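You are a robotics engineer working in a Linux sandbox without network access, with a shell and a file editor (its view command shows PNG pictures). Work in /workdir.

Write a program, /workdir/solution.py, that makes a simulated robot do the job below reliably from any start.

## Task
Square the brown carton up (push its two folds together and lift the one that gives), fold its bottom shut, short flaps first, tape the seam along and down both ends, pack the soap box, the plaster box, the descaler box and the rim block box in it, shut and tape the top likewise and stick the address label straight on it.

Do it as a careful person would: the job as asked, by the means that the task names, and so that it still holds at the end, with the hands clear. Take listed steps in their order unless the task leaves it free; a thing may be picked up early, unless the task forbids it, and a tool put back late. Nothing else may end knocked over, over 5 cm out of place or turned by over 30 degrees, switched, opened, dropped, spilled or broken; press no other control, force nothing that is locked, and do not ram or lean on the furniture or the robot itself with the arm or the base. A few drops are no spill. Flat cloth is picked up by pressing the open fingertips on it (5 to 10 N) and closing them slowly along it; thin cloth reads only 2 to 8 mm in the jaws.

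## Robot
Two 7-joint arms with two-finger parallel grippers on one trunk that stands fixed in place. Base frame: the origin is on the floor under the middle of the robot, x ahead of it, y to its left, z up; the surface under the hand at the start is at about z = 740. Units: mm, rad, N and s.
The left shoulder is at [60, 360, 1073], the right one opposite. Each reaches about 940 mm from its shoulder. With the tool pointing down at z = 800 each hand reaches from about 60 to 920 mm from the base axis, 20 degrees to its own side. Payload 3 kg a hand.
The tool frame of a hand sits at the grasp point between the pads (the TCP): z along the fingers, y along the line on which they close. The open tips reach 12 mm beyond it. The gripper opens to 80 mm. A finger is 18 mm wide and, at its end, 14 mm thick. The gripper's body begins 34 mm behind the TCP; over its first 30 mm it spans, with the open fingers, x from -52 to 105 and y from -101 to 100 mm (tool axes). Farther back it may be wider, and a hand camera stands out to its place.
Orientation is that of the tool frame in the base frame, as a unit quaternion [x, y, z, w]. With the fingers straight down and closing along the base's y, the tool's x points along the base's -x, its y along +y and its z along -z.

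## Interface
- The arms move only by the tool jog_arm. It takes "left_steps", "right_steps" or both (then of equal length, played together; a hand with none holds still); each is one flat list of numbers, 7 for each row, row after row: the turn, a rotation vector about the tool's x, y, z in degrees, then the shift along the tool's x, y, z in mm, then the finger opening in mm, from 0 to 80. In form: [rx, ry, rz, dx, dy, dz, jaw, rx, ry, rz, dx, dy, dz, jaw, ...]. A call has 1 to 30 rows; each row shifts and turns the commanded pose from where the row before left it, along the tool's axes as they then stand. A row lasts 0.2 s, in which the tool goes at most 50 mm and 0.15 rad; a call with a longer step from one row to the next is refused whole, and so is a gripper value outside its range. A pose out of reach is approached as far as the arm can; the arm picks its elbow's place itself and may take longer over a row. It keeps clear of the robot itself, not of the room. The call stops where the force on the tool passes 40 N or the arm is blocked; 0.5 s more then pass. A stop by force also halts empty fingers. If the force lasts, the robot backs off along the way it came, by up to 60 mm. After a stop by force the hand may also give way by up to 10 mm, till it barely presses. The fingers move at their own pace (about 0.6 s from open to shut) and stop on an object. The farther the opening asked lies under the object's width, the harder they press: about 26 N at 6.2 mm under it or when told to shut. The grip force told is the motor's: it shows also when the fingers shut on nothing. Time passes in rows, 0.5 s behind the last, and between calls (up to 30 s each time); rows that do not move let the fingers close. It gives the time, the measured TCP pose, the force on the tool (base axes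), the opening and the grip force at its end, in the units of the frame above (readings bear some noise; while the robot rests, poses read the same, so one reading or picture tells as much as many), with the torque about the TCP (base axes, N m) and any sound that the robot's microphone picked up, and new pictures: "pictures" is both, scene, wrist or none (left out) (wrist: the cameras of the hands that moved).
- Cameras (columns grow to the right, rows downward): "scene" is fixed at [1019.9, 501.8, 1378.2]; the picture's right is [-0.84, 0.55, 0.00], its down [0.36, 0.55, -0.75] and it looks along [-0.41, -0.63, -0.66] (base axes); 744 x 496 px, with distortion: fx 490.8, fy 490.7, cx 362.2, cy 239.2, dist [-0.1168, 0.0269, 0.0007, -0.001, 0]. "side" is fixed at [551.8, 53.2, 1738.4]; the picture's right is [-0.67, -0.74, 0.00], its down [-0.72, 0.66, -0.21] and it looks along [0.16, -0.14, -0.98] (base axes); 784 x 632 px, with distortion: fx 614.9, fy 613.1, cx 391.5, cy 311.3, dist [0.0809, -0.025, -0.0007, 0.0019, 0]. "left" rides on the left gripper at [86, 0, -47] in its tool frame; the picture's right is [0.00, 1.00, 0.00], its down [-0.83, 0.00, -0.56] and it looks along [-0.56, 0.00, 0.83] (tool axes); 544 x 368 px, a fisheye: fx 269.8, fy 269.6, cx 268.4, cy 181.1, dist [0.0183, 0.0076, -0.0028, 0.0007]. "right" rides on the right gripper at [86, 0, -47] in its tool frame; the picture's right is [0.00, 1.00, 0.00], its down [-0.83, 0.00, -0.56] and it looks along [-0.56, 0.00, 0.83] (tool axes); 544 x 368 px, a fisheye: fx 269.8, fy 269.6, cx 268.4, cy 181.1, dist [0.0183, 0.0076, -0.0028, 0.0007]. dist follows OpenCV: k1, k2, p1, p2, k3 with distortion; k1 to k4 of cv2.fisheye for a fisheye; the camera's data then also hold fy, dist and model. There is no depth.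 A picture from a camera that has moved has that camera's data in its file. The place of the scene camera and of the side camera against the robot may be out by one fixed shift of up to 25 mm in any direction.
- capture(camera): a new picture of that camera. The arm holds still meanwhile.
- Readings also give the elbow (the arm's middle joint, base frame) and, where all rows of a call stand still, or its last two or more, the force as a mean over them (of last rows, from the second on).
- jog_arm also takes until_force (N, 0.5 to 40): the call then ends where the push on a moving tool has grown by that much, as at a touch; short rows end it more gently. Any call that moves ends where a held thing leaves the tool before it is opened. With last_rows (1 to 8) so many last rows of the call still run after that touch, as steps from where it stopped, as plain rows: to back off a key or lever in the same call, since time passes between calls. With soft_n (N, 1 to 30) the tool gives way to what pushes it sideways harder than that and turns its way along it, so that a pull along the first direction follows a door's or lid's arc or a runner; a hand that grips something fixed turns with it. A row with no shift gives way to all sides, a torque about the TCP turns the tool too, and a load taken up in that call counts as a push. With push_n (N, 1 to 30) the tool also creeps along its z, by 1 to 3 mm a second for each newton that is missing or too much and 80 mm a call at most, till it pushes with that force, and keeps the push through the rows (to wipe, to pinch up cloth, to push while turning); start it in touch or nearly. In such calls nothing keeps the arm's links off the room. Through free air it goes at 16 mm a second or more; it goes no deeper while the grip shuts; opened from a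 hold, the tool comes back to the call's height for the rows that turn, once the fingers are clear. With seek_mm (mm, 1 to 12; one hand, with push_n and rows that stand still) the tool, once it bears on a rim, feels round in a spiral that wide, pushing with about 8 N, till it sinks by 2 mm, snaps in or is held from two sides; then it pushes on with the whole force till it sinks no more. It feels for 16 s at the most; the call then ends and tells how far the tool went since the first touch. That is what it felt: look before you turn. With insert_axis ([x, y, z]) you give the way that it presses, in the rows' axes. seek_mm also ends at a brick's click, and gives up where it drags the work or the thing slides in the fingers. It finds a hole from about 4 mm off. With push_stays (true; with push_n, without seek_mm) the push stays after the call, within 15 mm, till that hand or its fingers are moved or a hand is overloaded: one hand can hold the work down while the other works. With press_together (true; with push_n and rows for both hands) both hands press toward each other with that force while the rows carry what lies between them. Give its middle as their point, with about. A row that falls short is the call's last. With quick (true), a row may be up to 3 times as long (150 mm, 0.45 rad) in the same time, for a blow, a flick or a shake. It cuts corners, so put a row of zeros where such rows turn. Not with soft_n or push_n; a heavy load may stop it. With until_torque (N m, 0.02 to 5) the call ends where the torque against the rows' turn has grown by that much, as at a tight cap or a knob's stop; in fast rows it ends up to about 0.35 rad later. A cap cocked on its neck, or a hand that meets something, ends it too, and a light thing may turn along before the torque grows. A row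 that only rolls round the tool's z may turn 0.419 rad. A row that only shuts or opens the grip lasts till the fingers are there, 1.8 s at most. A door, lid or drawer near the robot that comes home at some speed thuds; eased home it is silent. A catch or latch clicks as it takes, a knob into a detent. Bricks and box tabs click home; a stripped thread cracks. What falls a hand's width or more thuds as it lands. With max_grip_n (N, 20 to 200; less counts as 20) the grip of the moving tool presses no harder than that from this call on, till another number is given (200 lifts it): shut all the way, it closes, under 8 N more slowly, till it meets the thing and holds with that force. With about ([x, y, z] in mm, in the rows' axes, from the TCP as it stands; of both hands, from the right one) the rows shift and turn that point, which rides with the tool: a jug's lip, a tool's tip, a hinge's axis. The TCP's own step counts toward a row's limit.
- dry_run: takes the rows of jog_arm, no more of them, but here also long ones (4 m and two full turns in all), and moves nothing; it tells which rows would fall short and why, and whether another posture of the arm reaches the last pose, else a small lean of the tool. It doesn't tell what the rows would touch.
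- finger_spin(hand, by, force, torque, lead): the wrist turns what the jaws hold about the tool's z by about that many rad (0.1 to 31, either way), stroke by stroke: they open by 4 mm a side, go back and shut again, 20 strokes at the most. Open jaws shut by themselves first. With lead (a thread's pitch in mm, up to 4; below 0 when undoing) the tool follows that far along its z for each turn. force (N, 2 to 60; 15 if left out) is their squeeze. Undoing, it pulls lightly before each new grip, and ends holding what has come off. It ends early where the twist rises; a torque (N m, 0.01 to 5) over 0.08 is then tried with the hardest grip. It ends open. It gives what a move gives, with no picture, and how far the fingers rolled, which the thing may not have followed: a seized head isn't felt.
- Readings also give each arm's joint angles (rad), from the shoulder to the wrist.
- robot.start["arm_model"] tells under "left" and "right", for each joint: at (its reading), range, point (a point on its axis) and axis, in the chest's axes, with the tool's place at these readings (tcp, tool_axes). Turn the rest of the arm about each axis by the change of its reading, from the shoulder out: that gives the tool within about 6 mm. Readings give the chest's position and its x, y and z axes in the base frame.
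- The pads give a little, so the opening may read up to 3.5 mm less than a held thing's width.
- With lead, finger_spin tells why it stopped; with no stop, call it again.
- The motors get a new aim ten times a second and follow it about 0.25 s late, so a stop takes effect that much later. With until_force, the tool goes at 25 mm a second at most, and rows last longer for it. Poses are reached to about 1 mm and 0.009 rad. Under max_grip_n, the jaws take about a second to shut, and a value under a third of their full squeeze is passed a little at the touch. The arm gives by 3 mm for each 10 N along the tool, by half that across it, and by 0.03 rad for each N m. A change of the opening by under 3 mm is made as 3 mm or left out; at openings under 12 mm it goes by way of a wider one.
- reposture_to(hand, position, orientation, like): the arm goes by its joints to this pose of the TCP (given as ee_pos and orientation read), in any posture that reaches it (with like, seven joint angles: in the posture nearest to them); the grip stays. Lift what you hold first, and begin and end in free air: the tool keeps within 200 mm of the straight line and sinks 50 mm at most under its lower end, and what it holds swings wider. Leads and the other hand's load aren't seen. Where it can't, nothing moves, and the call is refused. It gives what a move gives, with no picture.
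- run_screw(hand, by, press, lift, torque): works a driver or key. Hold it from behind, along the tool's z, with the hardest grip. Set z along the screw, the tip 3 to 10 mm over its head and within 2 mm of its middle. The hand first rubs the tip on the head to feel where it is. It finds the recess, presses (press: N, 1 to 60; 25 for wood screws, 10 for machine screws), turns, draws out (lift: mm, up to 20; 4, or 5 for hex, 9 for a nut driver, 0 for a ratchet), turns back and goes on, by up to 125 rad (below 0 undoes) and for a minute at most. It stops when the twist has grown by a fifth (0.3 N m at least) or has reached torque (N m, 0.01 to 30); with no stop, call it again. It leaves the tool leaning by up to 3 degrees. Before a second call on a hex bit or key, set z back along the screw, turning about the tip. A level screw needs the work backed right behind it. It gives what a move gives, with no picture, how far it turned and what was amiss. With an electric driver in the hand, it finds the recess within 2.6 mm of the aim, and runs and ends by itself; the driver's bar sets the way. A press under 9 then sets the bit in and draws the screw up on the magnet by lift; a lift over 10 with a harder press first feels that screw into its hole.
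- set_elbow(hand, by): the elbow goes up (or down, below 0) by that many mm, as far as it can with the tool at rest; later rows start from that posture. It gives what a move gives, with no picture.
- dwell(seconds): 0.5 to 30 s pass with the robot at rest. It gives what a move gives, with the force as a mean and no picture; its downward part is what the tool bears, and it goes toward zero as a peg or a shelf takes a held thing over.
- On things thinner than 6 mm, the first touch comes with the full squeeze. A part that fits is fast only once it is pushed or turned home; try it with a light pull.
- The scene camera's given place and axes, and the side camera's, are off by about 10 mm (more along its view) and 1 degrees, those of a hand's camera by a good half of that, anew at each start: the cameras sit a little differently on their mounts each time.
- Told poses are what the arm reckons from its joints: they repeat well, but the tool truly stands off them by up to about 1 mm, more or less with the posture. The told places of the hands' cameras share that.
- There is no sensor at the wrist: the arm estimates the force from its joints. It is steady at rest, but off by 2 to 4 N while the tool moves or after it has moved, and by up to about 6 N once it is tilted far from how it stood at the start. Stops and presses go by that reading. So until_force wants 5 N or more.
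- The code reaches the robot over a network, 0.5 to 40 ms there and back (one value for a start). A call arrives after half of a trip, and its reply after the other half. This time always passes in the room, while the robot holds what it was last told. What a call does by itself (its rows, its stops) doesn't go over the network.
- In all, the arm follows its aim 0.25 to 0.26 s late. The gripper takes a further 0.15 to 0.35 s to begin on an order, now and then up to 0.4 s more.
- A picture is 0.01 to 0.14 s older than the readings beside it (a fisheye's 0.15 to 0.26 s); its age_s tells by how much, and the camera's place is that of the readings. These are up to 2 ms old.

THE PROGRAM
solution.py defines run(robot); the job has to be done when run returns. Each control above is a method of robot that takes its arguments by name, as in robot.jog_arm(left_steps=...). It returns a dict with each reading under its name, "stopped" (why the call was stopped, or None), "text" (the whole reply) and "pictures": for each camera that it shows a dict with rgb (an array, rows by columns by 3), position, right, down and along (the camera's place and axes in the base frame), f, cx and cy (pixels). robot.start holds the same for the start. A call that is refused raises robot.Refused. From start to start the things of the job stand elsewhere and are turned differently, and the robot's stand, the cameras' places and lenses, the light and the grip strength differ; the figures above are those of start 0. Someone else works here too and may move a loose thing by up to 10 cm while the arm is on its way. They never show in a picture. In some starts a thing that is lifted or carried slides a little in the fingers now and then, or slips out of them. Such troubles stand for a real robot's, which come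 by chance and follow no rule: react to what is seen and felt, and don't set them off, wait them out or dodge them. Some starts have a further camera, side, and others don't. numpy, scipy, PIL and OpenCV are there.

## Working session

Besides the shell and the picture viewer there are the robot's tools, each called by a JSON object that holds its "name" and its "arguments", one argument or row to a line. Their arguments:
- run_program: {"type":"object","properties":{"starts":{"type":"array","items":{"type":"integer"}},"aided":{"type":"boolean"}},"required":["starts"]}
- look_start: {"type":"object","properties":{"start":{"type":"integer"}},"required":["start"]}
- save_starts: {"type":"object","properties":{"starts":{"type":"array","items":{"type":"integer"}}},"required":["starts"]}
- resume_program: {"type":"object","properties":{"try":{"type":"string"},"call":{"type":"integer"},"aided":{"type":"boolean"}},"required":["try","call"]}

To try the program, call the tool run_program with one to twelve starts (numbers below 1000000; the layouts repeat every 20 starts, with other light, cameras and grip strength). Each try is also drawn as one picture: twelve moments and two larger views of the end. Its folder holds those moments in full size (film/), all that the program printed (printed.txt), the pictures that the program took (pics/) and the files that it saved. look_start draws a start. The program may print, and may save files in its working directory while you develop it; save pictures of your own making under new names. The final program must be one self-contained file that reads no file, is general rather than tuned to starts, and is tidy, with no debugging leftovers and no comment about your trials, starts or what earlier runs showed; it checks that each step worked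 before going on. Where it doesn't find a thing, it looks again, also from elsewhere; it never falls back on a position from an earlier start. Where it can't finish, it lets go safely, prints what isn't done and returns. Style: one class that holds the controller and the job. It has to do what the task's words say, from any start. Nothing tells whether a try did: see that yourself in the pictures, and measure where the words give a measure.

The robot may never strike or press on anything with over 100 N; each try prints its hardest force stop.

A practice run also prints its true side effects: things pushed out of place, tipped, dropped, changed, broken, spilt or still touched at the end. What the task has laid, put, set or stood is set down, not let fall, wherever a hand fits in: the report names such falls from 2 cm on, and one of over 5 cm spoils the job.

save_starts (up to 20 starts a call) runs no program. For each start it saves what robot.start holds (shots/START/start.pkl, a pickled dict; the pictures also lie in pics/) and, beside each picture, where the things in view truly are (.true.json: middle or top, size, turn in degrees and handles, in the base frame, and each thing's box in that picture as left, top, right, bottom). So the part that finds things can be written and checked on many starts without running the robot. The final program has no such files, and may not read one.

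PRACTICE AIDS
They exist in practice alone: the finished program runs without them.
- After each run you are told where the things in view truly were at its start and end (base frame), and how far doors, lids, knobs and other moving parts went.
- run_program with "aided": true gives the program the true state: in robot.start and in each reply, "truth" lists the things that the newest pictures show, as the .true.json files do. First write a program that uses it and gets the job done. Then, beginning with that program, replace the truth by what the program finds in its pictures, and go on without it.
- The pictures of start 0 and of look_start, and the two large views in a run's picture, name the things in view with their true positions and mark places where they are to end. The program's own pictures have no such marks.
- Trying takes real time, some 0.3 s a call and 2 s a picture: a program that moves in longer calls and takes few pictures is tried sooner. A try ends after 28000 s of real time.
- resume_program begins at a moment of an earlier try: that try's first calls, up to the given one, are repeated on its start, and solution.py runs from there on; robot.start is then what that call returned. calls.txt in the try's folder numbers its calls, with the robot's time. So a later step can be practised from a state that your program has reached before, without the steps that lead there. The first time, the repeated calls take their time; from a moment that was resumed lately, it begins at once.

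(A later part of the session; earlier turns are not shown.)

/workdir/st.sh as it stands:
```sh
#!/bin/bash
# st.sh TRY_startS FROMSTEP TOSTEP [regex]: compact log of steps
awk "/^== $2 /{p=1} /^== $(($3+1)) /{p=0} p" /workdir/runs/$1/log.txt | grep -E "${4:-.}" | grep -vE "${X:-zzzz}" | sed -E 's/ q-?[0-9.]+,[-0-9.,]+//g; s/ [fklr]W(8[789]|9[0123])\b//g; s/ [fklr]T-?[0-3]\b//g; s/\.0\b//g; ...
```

```bash
cd /workdir && ls && wc -l src/*.py && cat build.sh && ./st.sh 090_start8 6 9 | cut -c1-220 | head -120
```

```text
build.sh
cal.pkl
cam.py
crop.py
dev.py
e1.py
e10.py
e11.py
e12.py
e13.py
e14.py
e15.py
e16.py
e17.py
e18.py
e19.py
e2.py
e20.py
e3.py
e4.py
e5.py
e6.py
e7.py
e8.py
e9.py
ed.py
f2.py
fl.py
gunlib.py
k1.py
kin.py
l2.sh
l3.sh
last.sh
lg.sh
lib.py
mk.sh
mont.py
off.py
offv.py
p1.py
p2.py
p3.py
p4.py
pics
pk.py
plan.py
runs
shots
sm.sh
solution.py
sq.py
src
src.bak
st.sh
start0
t.py
t1.py
t2.py
t3.py
t4.py
tp.py
tp.sh
v
x1.py
  138 src/a_geom.py
  343 src/b_vision.py
  193 src/c_motion.py
  152 src/d_square.py
  147 src/e_flaps.py
  283 src/f_tape.py
  206 src/g_pack.py
   58 src/h_label.py
   66 src/z_run.py
 1586 total
#!/bin/bash
# build.sh final | build.sh [end=N] [from=TRY_startS:STEP] [side=1] [extra=file]
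cd /workdir; cat src/*.py > solution.py
[ "$1" = final ] || python3 - "$@" <<'EOP'
import sys,pickle
D=dict(a.split('=') for a in sys.argv[1:]); out={k:int(v) for k,v in D.items() if k in('end','side','tries')}
if 'from' in D:
    t,s=D['from'].split(':'); st=pickle.load(open(f'runs/{t}/states.pkl','rb'))[int(s)]; out['state']=pickle.dumps(st); print('resume',t,'call',st[1])
open('solution.py','a').write(open('dev.py').read()+f'\nDEV={out!r}\n'+(open(D['extra']).read() if 'extra' in D else ''))
EOP
python3 -c "import ast;ast.parse(open('solution.py').read())"
== 6 b
165 drop_in |r 560,-400,1041 F-2,-0,-0 w80 fB90 kB90 lB90 h-19 c=633,-145
166 look_round |l 700,110,1000 F-1,3,-0 w80 fB90 kB90 lB90 h-19 c=633,-145
167 look_round |l 700,111,1000 F-1,2,0 w80 fB90 h-19 c=633,-145
168 look_round |l 689,211,1000 F0,2,-1 w80 fB90 kB90 h-19 c=633,-145
169 look_round |l 689,211,1000 F0,2,-0 w80 kB90 h-19 c=633,-145
  FIT1 find_level yellow 675.9,162.5,95 q0.95 rim block box=675,165,756/-85 
  FIT2 find_level blue 675.4,36.9,88.1 q0.94 descaler box=675,40,757/-92 
  FIT3 find_level green 769.9,162.6,86.3 q0.78 plaster box=770,165,753/-94 
  FIT4 find_level purple 769.6,37.3,93.3 q0.77 soap box=770,40,755/-87 
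  FIT5 find_level white 893,69.1,0.1 q0.93 address label=895,70,815/-90 
  NOTE room rim block box 14.3
170 take_box |l 675,162,832 F-1,1,1 w70 fB90 kB90 lB90 h-19 c=633,-145
171 take_box |l 675,163,832 F-0,1,1 w70 fB90 lB90 h-19 c=633,-145
  FIT6 take_box yellow 674.9,162.4,95 q0.89 rim block box=675,165,756/-85 
172 take_box |l 674,163,797 F-1,1,0 w70 fB90 lB90 h-19 c=633,-145
173 take_box |l 674,164,767 F-2,2,-0 w70 fB90 lB90 h-19 c=633,-145
174 shut |l 674,164,767 F-1,2,-0 w56 fB90 lB90 h-19 c=633,-145
175 shut |l 674,164,767 F-1,2,-0 w49 fB90 lB90 h-19 c=633,-145
176 take_box |l 675,163,982 F-1,3,-3 w49 fB90 kB90 lB90 h-19 c=633,-145
177 drop_in |l 623,-168,862 F-3,1,-0 w49 fB90 kB90 lB90 h-19 c=634.5,-142
178 drop_in |l 624,-167,863 F-2,2,-0 w70 ! heard: thud fB90 kB90 lB90 h-19 c=635,-141
179 drop_in |l 623,-168,974 F-2,2,-1 w70 fB90 kB90 lB90 h-19 c=635,-141
== done; resume step 7 at call 179
== 7 pack the rim block box
180 see_inside |l 623,-168,974 F-2,2,-2 w80 |r 560,-400,1041 F0,-2,0 w80 kB90 lB90 h-19 c=635,-141
181 see_inside |l 623,-168,974 F-2,2,-2 w80 |r 560,-400,1041 F0,-2,0 w80 kB90 lB90 h-19 c=635,-141
  FIT7 locate 633.1,-139.7,-18.3,91.6,-6.2,-1.2,-2.3,-0.6 q0.76 kB90 lB90 h-19 c=635,-141
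  FIT8 see_inside yellow 623.1,-169.8,71.4 q0.87 rim block box=624,-166,760/-109 
  FIT9 see_inside yellow 623.1,-169.9,71.3 q0.87 rim block box=624,-166,760/-109 
  FIT10 see_inside yellow 670.7,-189.1,72.3 q0.00 rim block box=624,-166,760/-109 
  NOTE packed rim block box -0.1,-31.8 0.9
182 put_in |l 625,-166,888 F-1,3,0 w76 fB90 kB90 lB90 h-19 c=635,-141
183 lower |l 624,-164,802 F-2,1,0 w76 fB90 kB90 lB90 rB90 h-19 c=636.5,-138
184 lower |l 624,-164,780 F-0,2,1 w76 fB90 kB90 lB90 rB90 h-18 c=636.5,-137.5
185 shut |l 624,-164,780 F-0,2,1 w57 fB90 kB90 lB90 rB90 h-18 c=636.5,-137.5
186 shut |l 624,-164,780 F0,2,1 w49 fB90 kB90 lB90 rB90 h-18 c=636.5,-137.5
187 put_in |l 624,-165,889 F1,3,-1 w49 fB90 kB90 lB90 rB90 h-18 c=636.5,-137.5
188 put_in |l 625,-165,983 F-1,2,1 w49 fB90 kB90 lB90 h-18 c=636.5,-137.5
189 put_in |r 560,-400,1041 F-1,-1,1 w80 kB90 lB90 h-18 c=636.5,-137.5
  FIT11 locate 634.4,-135.2,-18.3,92.6,-1.4,0.9,0.2,-0.4 q0.79 kB90 lB90 h-18 c=636.5,-137.5
190 put_in |l 626,-161,889 F-0,2,-1 w49 fB90 kB90 lB90 h-18 c=636.5,-137.5
191 lower |l 643,-166,803 F-0,3,-0 w49 fB90 kB90 lB90 rB90 h-18 c=638,-134
192 lower |l 643,-166,783 F-1,3,4 w49 fB90 kB90 lB90 rB90 h-18 c=638,-134.5
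193 put_in |l 643,-166,783 F-0,2,0 w64 fB90 kB90 lB90 rB90 h-18 c=638,-134.5
194 put_in |l 625,-161,975 F-2,1,1 w64 fB90 kB90 lB90 rB90 h-18 c=638,-134.5
195 see_inside |l 625,-161,975 F-2,1,1 w80 |r 560,-400,1041 F-0,-2,0 w80 kB90 lB90 h-18 c=638,-134.5
196 see_inside |l 625,-161,975 F-2,1,1 w80 |r 560,-400,1041 F-0,-2,0 w80 kB90 lB90 h-18 c=638,-134.5
  FIT12 locate 636.5,-132.5,-17.9,91.9,-6.3,-1.6,-0.9,-0.5 q0.78 kB90 lB90 h-18 c=638,-134.5
  FIT13 see_inside yellow 640,-167.4,69.2 q0.85 rim block box=643,-164,762/-108 
  FIT14 see_inside yellow 657.7,-174.2,71.4 q0.14 rim block box=643,-164,762/-108 
  FIT15 see_inside yellow 695,-181,71 q0.00 rim block box=643,-164,762/-108 
  FIT16 see_inside yellow 701.9,-182.4,73 q0.00 rim block box=643,-164,762/-108 
  NOTE packed rim block box 14.1,-32.2 0.9
197 pack_at_end |l 606,-151,804 F0,1,0 w0 fB90 kB90 lB90 rB90 h-18 c=640,-129.5
198 pack_at_end |l 606,-151,783 F-1,2,2 w0 fB90 kB90 lB90 rB90 h-18 c=640,-129
199 pack_at_end |l 628,-158,789 F0,1,-1 w50 fB90 kB90 lB90 rB90 h-18 c=642.5,-129
200 pack_at_end |l 628,-158,976 F0,2,-1 w50 fB90 kB90 lB90 rB90 h-18 c=642.5,-129
201 see_inside |l 628,-158,976 F0,2,-1 w80 |r 560,-400,1041 F0,-0,-1 w80 kB90 lB90 h-18 c=642.5,-129
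202 see_inside |l 628,-158,976 F0,2,-1 w80 |r 560,-400,1041 F0,-0,-1 w80 kB90 lB90 h-18 c=642.5,-129
  FIT17 locate 640.4,-127.3,-17.4,91.8,-5.5,-1.4,0.6,-0.4 q0.78 kB90 lB90 h-18 c=642.5,-129
  FIT18 see_inside yellow 657.6,-176.8,73.7 q0.00 rim block box=714,-181,763/-108 
  FIT19 see_inside yellow 662,-160.7,73.9 q0.00 rim block box=714,-181,763/-108 
  FIT20 see_inside yellow 690.2,-179.7,72.9 q0.21 rim block box=714,-181,763/-108 
  FIT21 see_inside yellow 713.4,-187.1,72 q0.86 rim block box=714,-181,763/-108 
  NOTE packed rim block box 87.5,-35.3 0.9
== done; resume step 8 at call 202
== 8 b2
203 drop_in |r 560,-400,1041 F0,-0,-1 w80 kB90 lB90 h-18 c=642.5,-129
204 look_round |l 699,109,1002 F-0,1,1 w80 fB90 kB90 lB90 h-18 c=642.5,-129
205 look_round |l 700,110,1001 F-0,1,1 w80 fB90 h-18 c=642.5,-129
206 look_round |l 689,209,1001 F0,0,-0 w80 fB90 kB90 h-18 c=642.5,-129
207 look_round |l 689,210,1001 F-0,0,1 w80 fB90 kB90 h-18 c=642.5,-129
  FIT22 find_level blue 675.4,36.3,88.1 q0.93 descaler box=675,40,757/-92 
  FIT23 find_level green 769.6,162.4,86.2 q0.77 plaster box=770,165,753/-94 
  FIT24 find_level purple 769.5,36.9,93.7 q0.75 soap box=770,40,755/-87 
  FIT25 find_level white 892.9,69.1,0.1 q0.91 address label=895,70,815/-90 
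  NOTE room descaler box 15.2
208 take_box |l 674,36,835 F0,2,0 w68 fB90 kB90 lB90 rB90 h-18 c=642.5,-129
209 take_box |l 674,36,835 F0,2,-0 w68 fB90 kB90 lB90 rB90 h-18
  FIT26 take_box blue 674.5,36.5,88 q0.93 descaler box=675,40,757/-92 
210 take_box |l 675,36,799 F0,1,-1 w68 fB90 kB90 lB90 rB90 h-18
211 take_box |l 674,37,769 F0,1,0 w68 fB90 kB90 lB90 rB90 h-18
212 shut |l 674,37,769 F0,1,0 w54 fB90 kB90 lB90 rB90 h-18
213 shut |l 674,37,769 F0,1,0 w48 fB90 kB90 lB90 rB90 h-18
214 take_box |l 675,36,984 F-2,2,-2 w48 fB90 kB90 lB90 rB90 h-18
215 drop_in |l 633,-154,864 F1,0,-0 w48 fB90 kB90 lB90 rB90 h-18 c=642.5,-128
216 drop_in |l 633,-154,864 F1,0,1 w70 fB90 kB90 lB90 h-18 c=642.5,-128
217 drop_in |l 633,-153,975 F-0,2,-2 w70 fB90 kB90 lB90 h-18 c=642.5,-128
== done; resume step 9 at call 217
== 9 pack the descaler box
218 see_inside |l 633,-153,975 F-0,2,-2 w80 |r 560,-400,1041 F0,0,0 w80 fB90 kB90 h-18 c=642.5,-128
219 see_inside |l 633,-153,975 F-0,2,-2 w80 |r 560,-400,1041 F1,0,0 w80 fB90 kB90 h-18 c=642.5,-128
  FIT27 locate 640.8,-126.1,-17.8,91.9,-6.3,-1.1,0.3,-0.7 q0.79 fB90 kB90 h-18 c=642.5,-128
  FIT28 see_inside blue 608.7,-149.8,72.5 q0.44 descaler box=634,-151,761/-107 
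  FIT29 see_inside blue 632.3,-157.1,73.5 q0.80 descaler box=634,-151,761/-107 
  FIT30 see_inside blue 650.7,-163.1,72.9 q0.33 descaler box=634,-151,761/-107 
  NOTE packed descaler box 1.3,-32.1 0.8
220 put_in |l 634,-152,889 F-2,3,2 w76 fB90 kB90 h-18 c=642.5,-128
221 lower |l 634,-152,794 F-2,1,1 w76 fB90 kB90 lB90 rB90 h-19 c=643.5,-124.5
222 lower |l 634,-153,772 F-2,3,2 w76 fB90 kB90 lB90 rB90 h-19 c=643.5,-124.5
223 shut |l 634,-153,772 F-2,3,2 w52 fB90 kB90 lB90 rB90 h-19 c=643.5,-124.5
224 shut |l 634,-153,772 F-1,3,2 w48 fB90 kB90 lB90 rB90 h-19 c=643.5,-124.5
225 put_in |l 633,-152,889 F-3,4,-4 w48 fB90 kB90 lB90 rB90 h-19 c=643.5,-124.5
226 put_in |l 634,-152,985 F-1,1,-3 w48 fB90 kB90 lB90 h-19 c=643.5,-124.5
227 put_in |r 560,-400,1041 F-1,0,0 w80 kB90 lB90 h-19 c=643.5,-124.5
  FIT31 locate 642,-122.3,-18.4,92.2,-1.9,1.1,-3.7,-0.6 q0.86 kB90 lB90 h-19 c=643.5,-124.5
228 put_in |l 634,-149,890 F-1,2,0 w48 fB90 kB90 lB90 h-19 c=643.5,-124.5
229 lower |l 634,-149,795 F-0,1,-2 w48 fB90 kB90 lB90 rB90 h-19 c=644,-121.5
230 lower |l 634,-148,773 F0,2,-1 w48 fB90 kB90 lB90 rB90 h-19 c=644.5,-121
231 put_in |l 634,-148,773 F0,2,-1 w62 fB90 kB90 lB90 rB90 h-19 c=644.5,-121
232 put_in |l 634,-149,976 F1,3,-1 w62 fB90 kB90 lB90 rB90 h-19 c=644.5,-121
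233 see_inside |l 634,-149,975 F1,3,-1 w80 |r 560,-400,1041 F-1,1,-0 w80 kB90 rB90 h-19 c=644.5,-121
234 see_inside |l 634,-149,975 F1,3,-1 w80 |r 560,-400,1041 F-1,1,-0 w80 kB90 rB90 h-19 c=644.5,-121
  FIT32 locate 642.9,-119.2,-18.8,91.4,-5.9,-0.7,-3.1,-0.7 q0.80 kB90 rB90 h-19 c=644.5,-121
  FIT33 see_inside blue 633.7,-149.7,72.3 q0.78 descaler box=635,-144,760/-108 
  NOTE packed descaler box 1,-31.9 0.8
== done; resume step 10 at call 234
```

```bash
cd /workdir && cat src/a_geom.py src/b_vision.py
```

```text
"""Erect, tape, pack and label a carton with two arms, seeing through the hand cameras.

Lengths are in mm and angles in degrees.  A pose is (position, rotation matrix, jaw opening).
"""
import math
import re
from contextlib import suppress
from functools import partial
from itertools import combinations, product
from types import SimpleNamespace

import cv2
import numpy as np
from scipy.ndimage import gaussian_filter1d
from scipy.optimize import least_squares
from scipy.spatial.transform import Rotation

X, Y, Z = np.eye(3)
HANDS = ('left', 'right')


def vec(*values):
    return np.array(values, float)


def sin(degrees):
    return math.sin(math.radians(degrees))


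def cos(degrees):
    return math.cos(math.radians(degrees))


def norm(v):
    return float(np.linalg.norm(v))


def unit(v):
    return v / np.linalg.norm(v, axis=-1, keepdims=True)


def wrap(degrees, period=360):
    return (degrees + period / 2) % period - period / 2


def from_rotvec(v):
    return cv2.Rodrigues(np.asarray(v, float))[0]


def to_rotvec(matrix):
    return Rotation.from_matrix(matrix).as_rotvec()


def rot(axis, degrees):
    return from_rotvec(unit(axis) * math.radians(degrees))


def frame(z, x):
    """The rotation with this z axis whose x axis is nearest to x."""
    z = unit(z)
    x = unit(x - z * (x @ z))
    return np.column_stack([x, np.cross(z, x), z])


def moved(pose, shift):
    return (pose[0] + shift, *pose[1:])


DOWN = frame(-Z, -X)


# ---------------------------------------------------------------- hand cameras

def project(view, points):
    """Pixels of points of the room in a fisheye view; those far off its axis land outside."""
    c = (points - view.origin) @ view.axes
    radius = np.hypot(c[..., 0], c[..., 1]) + 1e-9
    t = np.arctan2(radius, c[..., 2])
    t2, k = t * t, view.dist
    bent = np.where(t < 1.4, t * (1 + t2 * (k[0] + t2 * (k[1] + t2 * (k[2] + t2 * k[3])))), 9.0)
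    return c[..., :2] * (bent / radius)[..., None] * view.focal + view.centre


def camera_rays(view, pixels):
    """Unit rays through pixels, in the camera's own axes."""
    xy = (pixels - view.centre) / view.focal
    bent = np.linalg.norm(xy, axis=-1, keepdims=True) + 1e-9
    t, k = bent, view.dist
    for _ in range(6):
        t2 = t * t
        t = bent / (1 + t2 * (k[0] + t2 * (k[1] + t2 * (k[2] + t2 * k[3]))))
    return np.concatenate([xy / bent * np.sin(t), np.cos(t)], axis=-1)


def at_height(view, pixels, z):
    rays = camera_rays(view, pixels) @ view.axes.T
    return view.origin + rays * (z - view.origin[2]) / rays[..., 2:]


def remount(view, mount):
    """Place a view by its told pose and the error of its camera's mount (turn, then shift)."""
    origin, axes = view.told
    view.origin = origin + axes @ mount[3:]
    view.axes = axes @ from_rotvec(np.radians(mount[:3]))


def make_view(picture, tool, mount):
    u, _, vt = np.linalg.svd(np.column_stack([picture['right'], picture['down'], picture['along']]))
    view = SimpleNamespace(
        told=(vec(*picture['position']), u @ vt), tool=tool, rgb=np.ascontiguousarray(picture['rgb']),
        focal=vec(picture['f'], picture['fy']), centre=vec(picture['cx'], picture['cy']), dist=picture['dist'])
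    remount(view, mount)
    view.free = free_pixels(view)
    return view


def free_pixels(view):
    """Mask of the pixels that show neither the camera's own hand nor the rim of its lens."""
    height, width = view.rgb.shape[:2]
    grid = np.stack(np.meshgrid(np.arange(width), np.arange(height)), axis=-1)
    mask = (np.linalg.norm(grid - view.centre, axis=-1) < 1.08 * view.focal[0]).astype(np.uint8)
    position, axes, jaw = view.tool
    half = jaw / 2
    parts = [((-35, 35), (-105, 105), (-60, -30))]
    for side in (-1, 1):
        parts.append(((-13, 13), (side * (half - 4), side * (half + 19)), (-14, 16)))
        parts.append(((-15, 15), (side * (half + 2), side * (half + 31)), (-40, -6)))
    for part in parts:
        corners = np.array(list(product(part[0], np.linspace(*part[1], 7), part[2])))
        pixels = np.clip(project(view, position + corners @ axes.T), -2000, 2000)
        if part is parts[0]:
            pixels = pixels[corners[:, 2] > -40]
            outline = np.vstack([pixels[7:], [[width * 2, height * 2], [-width, height * 2]]])
            cv2.fillPoly(mask, [outline.astype(np.int32)], 0)
        else:
            cv2.fillConvexPoly(mask, cv2.convexHull(pixels.astype(np.int32)), 0)
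    mask[:2] = mask[-2:] = mask[:, :2] = mask[:, -2:] = 0
    return mask


def features(view):
    grey = cv2.cvtColor(view.rgb, cv2.COLOR_RGB2GRAY)
    found, codes = cv2.SIFT_create(contrastThreshold=0.01, edgeThreshold=8).detectAndCompute(grey, view.free)
    rays = camera_rays(view, np.array([point.pt for point in found]) - 0.25)
    return rays, np.sqrt(codes / codes.sum(axis=1, keepdims=True))


def matched_rays(views):
    """For each pair of views, the rays to the details that both of them show."""
    found = [features(view) for view in views]
    pairs = []
    for i, j in combinations(range(len(views)), 2):
        (rays_i, codes_i), (rays_j, codes_j) = found[i], found[j]
        planes = unit(np.cross(rays_i @ views[i].axes.T, views[j].origin - views[i].origin))
        likeness = np.where(np.abs(planes @ views[j].axes @ rays_j.T) < 0.08, codes_i @ codes_j.T, 0)
        best = np.argsort(-likeness, axis=1)[:, :2]
        rows = np.arange(len(best))
        apart = np.sqrt(np.maximum(2 - 2 * likeness[rows[:, None], best], 0))
        sure = (apart[:, 0] < np.minimum(0.5, 0.75 * apart[:, 1])) & (likeness.argmax(axis=0)[best[:, 0]] == rows)
        pairs.append((views[i], views[j], rays_i[sure], rays_j[best[sure, 0]]))
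    return pairs


def find_mount(views):
    """The mount error that makes the views of one camera agree, and how many details then do."""
    pairs = matched_rays(views)

    def misfit(mount):
        for view in views:
            remount(view, mount)
        errors = []
        for first, second, rays_1, rays_2 in pairs:
            rays_1, rays_2 = rays_1 @ first.axes.T, rays_2 @ second.axes.T
            base = second.origin - first.origin
            plane_1, plane_2 = np.cross(rays_1, base), np.cross(rays_2, base)
            scale = first.focal[0] / np.sqrt((plane_1 ** 2 + plane_2 ** 2).sum(axis=1))
            errors.append(scale * (plane_1 * rays_2).sum(axis=1))
        return np.concatenate(errors + [mount[:3], mount[3:] / 15])

    mount = np.zeros(6)
    for pixels in (4, 1.5, 0.5):
        mount = least_squares(misfit, mount, loss='cauchy', f_scale=pixels, x_scale=[1, 1, 1, 6, 6, 6]).x
    return mount, int((np.abs(misfit(mount)) < 1).sum())


# ---------------------------------------------------------------- colours and edges

# Hues as log(red / green) and log(blue / green) against the table's, and how far off they may be.
HUES = {'brown': (0.38, -0.49, 24), 'red': (1.0, -0.2, 22), 'purple': (0.6, 0.21, 26), 'green': (-0.29, -0.44, 35),
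        'blue': (-0.25, 0.29, 35), 'yellow': (0.27, -0.95, 15), 'red or orange': (0.65, -0.5, 55)}


def ramp(value, none, full):
    return np.clip((value - none) / (full - none), 0, 1)


def lookup(image, pixels):
    """Values of an image at pixels of any shape, zero outside it."""
    flat = pixels.reshape(-1, pixels.shape[-2], 2).astype(np.float32)
    return cv2.remap(image, flat, None, cv2.INTER_LINEAR).reshape(pixels.shape[:-1] + image.shape[2:])


def log_colours(view):
    """Two hue channels and the brightness."""
    red, green, blue = cv2.split(np.log(cv2.GaussianBlur(view.rgb.astype(np.float32), (0, 0), 0.7) + 8))
    return cv2.merge([red - green, blue - green, (red + green + blue) / 3])


def table_colour(views, table):
    """The commonest colour in the table's plane."""
    grid = np.stack(np.meshgrid(np.arange(580, 1000, 10), np.arange(-650, 400, 10), [table]), axis=-1)[:, :, 0]
    pixels = [project(view, grid) for view in views]
    colours = np.vstack([lookup(log_colours(view), at)[lookup(view.free, at) > 0] for view, at in zip(views, pixels)])
    counts, us, vs = np.histogram2d(colours[:, 0], colours[:, 1], bins=100, range=((-1, 1), (-1, 1)))
    i, j = np.unravel_index(cv2.GaussianBlur(counts, (0, 0), 1).argmax(), counts.shape)
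    return np.median(colours[np.hypot(colours[:, 0] - us[i], colours[:, 1] - vs[j]) < 0.08], axis=0)


def develop(view, ground):
    """Add the colours against the table's, and the edges (by twice their angle), to a view."""
    view.colours = log_colours(view) - np.float32(ground)
    weighted = view.colours * np.float32([1.5, 1.5, 1])
    gx, gy = cv2.Sobel(weighted, -1, 1, 0, scale=1 / 8), cv2.Sobel(weighted, -1, 0, 1, scale=1 / 8)
    xx, xy, yy = (gx * gx).sum(axis=2), (gx * gy).sum(axis=2), (gy * gy).sum(axis=2)
    strongest = cv2.dilate(xx + yy, np.ones((5, 5), np.uint8)) + 0.025 ** 2
    view.edges = cv2.merge([(xx - yy) / strongest, 2 * xy / strongest]) * view.free[..., None]
    view.tints = {}


def tint(view, colour):
    """How surely each pixel has this colour, from 0 to 1."""
    if colour not in view.tints:
        u, v, light = cv2.split(view.colours)
        if colour == 'white':
            sure = ramp(light, -0.15, 0.2) * ramp(np.hypot(u - 0.15, v + 0.12), 0.17, 0.1)
        else:
            u0, v0, spread = HUES[colour]
            along = (u * u0 + v * v0) / (u0 * u0 + v0 * v0)
            off = np.abs(np.degrees(np.arctan2(u * v0 - v * u0, u * u0 + v * v0)))
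            sure = ramp(along, 0.58 if colour == 'brown' else 0.4, 0.8) * ramp(off, spread, 0.6 * spread)
        view.tints[colour] = sure.astype(np.float32)
    return view.tints[colour]


def seen_share(views, images, points):
    """For each point the mean of the images over the views that show it, and the number of these."""
    total, count = 0, 0
    for view, image in zip(views, images):
        pixels = project(view, points)
        shown = lookup(view.free, pixels) > 0
        total, count = total + shown * lookup(image, pixels), count + shown
    return total / np.maximum(count, 1), count


# ---------------------------------------------------------------- fitting solid models to views
# A model turns a vector of parameters into parts: (shape, position, axes).

def block(size, tinted=True, spacing=9):
    half = np.array(size, float) / 2
    points, tangents = [], []
    for axis in np.flatnonzero(half > 3):
        count = math.ceil(2 * half[axis] / spacing)
        for step, first, second in product((np.arange(count) + 0.5) / count * 2 - 1, (-1, 1), (-1, 1)):
            points.append(np.insert([float(first), second], axis, step) * half)
            tangents.append(np.eye(3)[axis])
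    return SimpleNamespace(points=np.array(points), tangents=np.array(tangents), tinted=tinted,
                           normals=np.vstack([np.eye(3), -np.eye(3)]), offsets=np.r_[half, half])


def cylinder(radius, height, tinted=True):
    turn = np.linspace(0, 2 * np.pi, 40, endpoint=False)
    out = np.column_stack([np.cos(turn), np.sin(turn), 0 * turn])
    return SimpleNamespace(points=np.vstack([radius * out + side * height / 2 * Z for side in (1, -1)]),
                           tangents=np.tile(np.cross(Z, out), (2, 1)), tinted=tinted,
                           normals=np.vstack([out, Z, -Z]), offsets=np.r_[[radius] * 40, height / 2, height / 2])


def first_hit(parts, origin, rays):
    """How far each ray goes before it meets a part, and whether that part has the model's colour."""
    distance, tinted = np.full(len(rays), np.inf), np.zeros(len(rays))
    for shape, position, axes in parts:
        normals = shape.normals @ axes.T
        speed = rays @ normals.T + 1e-12
        reach = (shape.offsets - normals @ (origin - position)) / speed
        enter = np.where(speed < 0, reach, -np.inf).max(axis=1)
        hit = (enter > 0) & (enter < np.where(speed > 0, reach, np.inf).min(axis=1)) & (enter < distance)
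        distance[hit], tinted[hit] = enter[hit], shape.tinted
    return distance, tinted


def edge_points(parts):
    return np.vstack([position + shape.points @ axes.T for shape, position, axes in parts])


def visible_edges(parts, view):
    """The edge points that a view shows: numbers, pixels, normals, and the side that the colour is on."""
    points = edge_points(parts)
    pixels = project(view, points)
    along = project(view, points + np.vstack([shape.tangents @ axes.T for shape, _, axes in parts])) - pixels
    away = np.linalg.norm(points - view.origin, axis=1)
    shown = np.flatnonzero((lookup(view.free, pixels) > 0) & (np.linalg.norm(along, axis=1) * away > 60))
    distance, _ = first_hit(parts, view.origin, unit(points[shown] - view.origin))
    shown = shown[distance > away[shown] - 0.7]
    normals = unit(along[shown][:, ::-1] * [1, -1])
    sides = [first_hit(parts, view.origin, camera_rays(view, pixels[shown] + step * normals) @ view.axes.T)[1]
             for step in (1.2, -1.2)]
    return shown, pixels[shown], normals, sides[0] - sides[1]


def evidence(view, colour, pixels, normals, sides, offsets):
    """How much the picture looks like the model's edge, at these offsets across each edge point."""
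    across = pixels[:, None] + normals[:, None] * offsets[:, None]
    doubled = np.column_stack([normals[:, 0] ** 2 - normals[:, 1] ** 2, 2 * normals[:, 0] * normals[:, 1]])
    edge = np.maximum((lookup(view.edges, across) * doubled[:, None]).sum(axis=2), 0)
    image, step = tint(view, colour), 2.5 * normals[:, None]
    change = sides[:, None] * (lookup(image, across + step) - lookup(image, across - step))
    return edge * np.where(sides[:, None] == 0, 0.5, 0.4 + 1.6 * np.maximum(change, 0))


def judge(model, params, views, colour):
    """The net support for a model's edges, and the share of its outline that is really there."""
    support, outline = 0, []
    parts = model(params)
    for view in views:
        _, pixels, normals, sides = visible_edges(parts, view)
        if len(pixels):
            found = evidence(view, colour, pixels, normals, sides, np.linspace(-1.5, 1.5, 5)).max(axis=1)
            support += (found - np.where(sides == 0, 0.15, 0.6)).sum()
            outline += list(found[sides != 0] > 0.6)
    return support, sum(outline) / (len(outline) + 5)


def refine(model, params, span, views, colour):
    """The best parameters within about this span, with the model's motion taken as linear."""
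    parts = model(params)
    free = np.flatnonzero(span)
    nudged = np.array([edge_points(model(params + 0.1 * span * np.eye(len(span))[i])) for i in free])
    seen = [(view, *visible_edges(parts, view)) for view in views]
    seen = [entry for entry in seen if len(entry[1])]
    if not seen:
        return params
    slopes = np.hstack([10 * ((project(view, nudged[:, shown]) - pixels) * normals).sum(axis=2)
                        for view, shown, pixels, normals, _ in seen])
    reach = np.clip(2 * np.percentile(np.linalg.norm(slopes, axis=0), 90), 4, 70)
    offsets = np.linspace(-reach, reach, 161)
    profiles = np.vstack([evidence(view, colour, *edges, offsets) for view, _, *edges in seen])
    profiles = gaussian_filter1d(profiles, 4, axis=1)
    profiles[:, [0, -1]] = 0
    profiles /= profiles.max(axis=1).mean() + 1e-6
    rows, random = np.arange(len(profiles)), np.random.default_rng(0)
    trials = random.uniform(-1, 1, (1500, len(free))) * random.uniform(0, 1, (1500, 1)) ** 0.3
    for width in (0.2, 0.12, 0.07, 0.04, 0.02, 0):
        columns = np.clip(np.rint(80 + trials @ slopes * (80 / reach)), 0, 160).astype(int)
        order = np.argsort((trials ** 2).sum(axis=1) - profiles[rows, columns].sum(axis=1))
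        best = trials[order[:12]]
        changed = random.random((360, len(free))) < max(0.5, 1 / len(free))
        trials = np.vstack([best, np.repeat(best, 30, axis=0) + changed * random.normal(0, width, changed.shape)])
    result = params.copy()
    result[free] += best.mean(axis=0) * span[free]
    return result


def fit(model, guess, span, views, colour, scan=()):
    """Fit a model to views from a guess; gives its parameters and the share of its outline found.

    The parameters named in scan move few edges, and are also tried one by one over their whole span.
    """
    params, span = np.array(guess, float), np.array(span, float)
    for scale in (1, 0.4, 0.15, 0.08):
        params = refine(model, params, span * scale, views, colour)
        for i in scan if scale == 0.15 else ():
            values = np.r_[params[i], guess[i] + np.arange(-span[i], span[i] + 1, 2.5)]
            trials = np.where(np.arange(len(span)) == i, values[:, None], params)
            params = max(trials, key=lambda p: judge(model, p, views, colour)[0])
    return params, judge(model, params, views, colour)[1]


def spot(views, colour, size, height, area):
    """Where a level rectangle of this colour lies in an area (x, x, y, y): x, y and the long side's heading."""
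    xs, ys = np.arange(area[0], area[1], 4.0), np.arange(area[2], area[3], 4.0)
    grid = np.stack(np.meshgrid(xs, ys, [height], indexing='ij'), axis=-1)[:, :, 0]
    share, _ = seen_share(views, [tint(view, colour) for view in views], grid)
    steps = 4.0 * np.arange(-int(math.hypot(*size) / 8 + 4), int(math.hypot(*size) / 8 + 4) + 1)
    best = (-1, None)
    for heading in range(0, 180, 6):
        long = np.abs(steps[:, None] * cos(heading) + steps * sin(heading)) - size[0] / 2
        short = np.abs(steps * cos(heading) - steps[:, None] * sin(heading)) - size[1] / 2
        outside = np.maximum(long, short)
        inner, rim = outside <= 0, (outside > 0) & (outside < 14)
        score = cv2.filter2D(share.astype(np.float32), -1, inner / inner.sum() - 0.7 * rim / rim.sum(),
                             borderType=cv2.BORDER_CONSTANT)
        i, j = np.unravel_index(score.argmax(), score.shape)
        if score[i, j] > best[0]:
            best = (score[i, j], vec(xs[i], ys[j], heading))
    return best[1] if best[0] > 0.2 else None


# ---------------------------------------------------------------- the things of the job

LENGTH, WIDTH, HEIGHT, FLAP, BOARD = 240, 170, 101, 86, 3.5
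BOXES = {'rim block box': ('yellow', (88, 50, 32)), 'descaler box': ('blue', (80, 48, 34)),
         'plaster box': ('green', (90, 52, 26)), 'soap box': ('purple', (85, 54, 30))}
FLAP_STAGES = (0, 0, 0, 0), (0, 65, 0, 65), (0, 88, 40, 88), (42, 88, 35, 88), (90, 90, 90, 90)
LABEL, FEEDER_HEIGHT = (114, 76, 1), 75
GUN_HEIGHT, GUN_GRASP, ROLLER = 29, vec(43, 0, -3), vec(230, -34.5, 0)
GUN_STANCES = (GUN_HEIGHT, np.eye(3)), (18, rot(Y, -7) @ rot(X, 90)), (32, rot(Y, -20) @ rot(X, -90))
GUN_COLOUR, GUN_HAND = 'red or orange', rot(Y, -15) @ DOWN

WALLS = [block((side, BOARD, HEIGHT)) for side in (LENGTH, WIDTH)]
FLAPS = [block((side, BOARD, FLAP)) for side in (LENGTH - 6, WIDTH - 6)]
HANDLE, STRIP = block((127.5, 20.6, 30), spacing=6), block((103, 1, 48), spacing=3)
ROLL, HUB, WHEEL = cylinder(53.5, 48), cylinder(36.5, 49.5), cylinder(12, 48)
FEEDER = block((144, 120, FEEDER_HEIGHT + 2))
PALM, CAMERA, WRIST, FINGER = block((62, 202, 70)), block((160, 50, 80)), cylinder(52, 120), block((18, 16, 46))


def carton_parts(centre, axes, corner, upper, lower):
    """Walls and flaps round the third axis; corner is 90 when square.

    The flaps are folded in by the angles given, in the order right, far, left, near.
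    """
    along, across, up = axes.T
    slant = cos(corner) * along + sin(corner) * across
    folds = [centre + s * LENGTH / 2 * along + t * WIDTH / 2 * slant for s, t in ((-1, -1), (1, -1), (1, 1), (-1, 1))]
    parts = []
    for i, run in enumerate((along, slant, -along, -slant)):
        inward = np.cross(up, run)
        middle = (folds[i] + folds[(i + 1) % 4]) / 2 - BOARD / 2 * inward
        parts.append((WALLS[i % 2], middle, np.column_stack([run, inward, up])))
        for end, angle in ((1, upper[i]), (-1, lower[i])):
            out = end * cos(angle) * up + sin(angle) * inward
            hinge = middle + end * (HEIGHT / 2 - BOARD * (i % 2)) * up
            parts.append((FLAPS[i % 2], hinge + FLAP / 2 * out, np.column_stack([run, np.cross(out, run), out])))
    return parts


def lying_model(table):
    """The carton lying on a long wall: that wall's x, y and heading, and the angle of its corner."""
    def model(p):
        along = rot(Z, p[2]) @ X
        centre = vec(p[0], p[1], table + BOARD) + WIDTH / 2 * (cos(p[3]) * along + sin(p[3]) * Z)
        return carton_parts(centre, np.column_stack([along, Z, np.cross(along, Z)]), p[3], [0] * 4, [0] * 4)
    return model


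def standing_model(rim, lower):
    """The carton standing on end: x, y, heading, the angle of its corner and its upper flaps' angles."""
    def model(p):
        return carton_parts(vec(p[0], p[1], rim - HEIGHT / 2), rot(Z, p[2]), p[3], p[4:8], [lower] * 4)
    return model


def level_model(size, z):
    """A block that lies level with its middle at this height: x, y and heading."""
    shape = block(size, spacing=5)
    return lambda p: [(shape, vec(p[0], p[1], z), rot(Z, p[2]))]


def gun_parts(position, axes):
    """The tape gun, from the middle of its handle: x to the nose, y to the roll, z along the roll's axis."""
    roll = position + axes @ vec(124, 25.6, 0)
    return [(HANDLE, position, axes), (ROLL, roll, axes), (HUB, roll, axes), (WHEEL, position + axes @ ROLLER, axes),
            (STRIP, position + axes @ vec(195, 5, 0), axes @ rot(Z, -62))]


def resting_gun(table, height, turn):
    """The tape gun on the table, flat or on an edge: its handle's x, y and heading."""
    return lambda p: gun_parts(vec(p[0], p[1], table + height), rot(Z, p[2]) @ turn)


def hand_parts(position, axes, jaw):
    places = ((PALM, (0, 0, -69)), (CAMERA, (28, 0, -74)), (WRIST, (0, 0, -170)),
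              (FINGER, (0, jaw / 2 + 8, -11)), (FINGER, (0, -jaw / 2 - 8, -11)))
    return [(shape, position + axes @ offset, axes) for shape, offset in places]


def gap(first, second):
    """About how far two lists of parts are apart; below zero where they overlap."""
    return min((((points - position) @ axes) @ shape.normals.T - shape.offsets).max(axis=1).min()
               for points, parts in ((edge_points(first), second), (edge_points(second), first))
               for shape, position, axes in parts)
```

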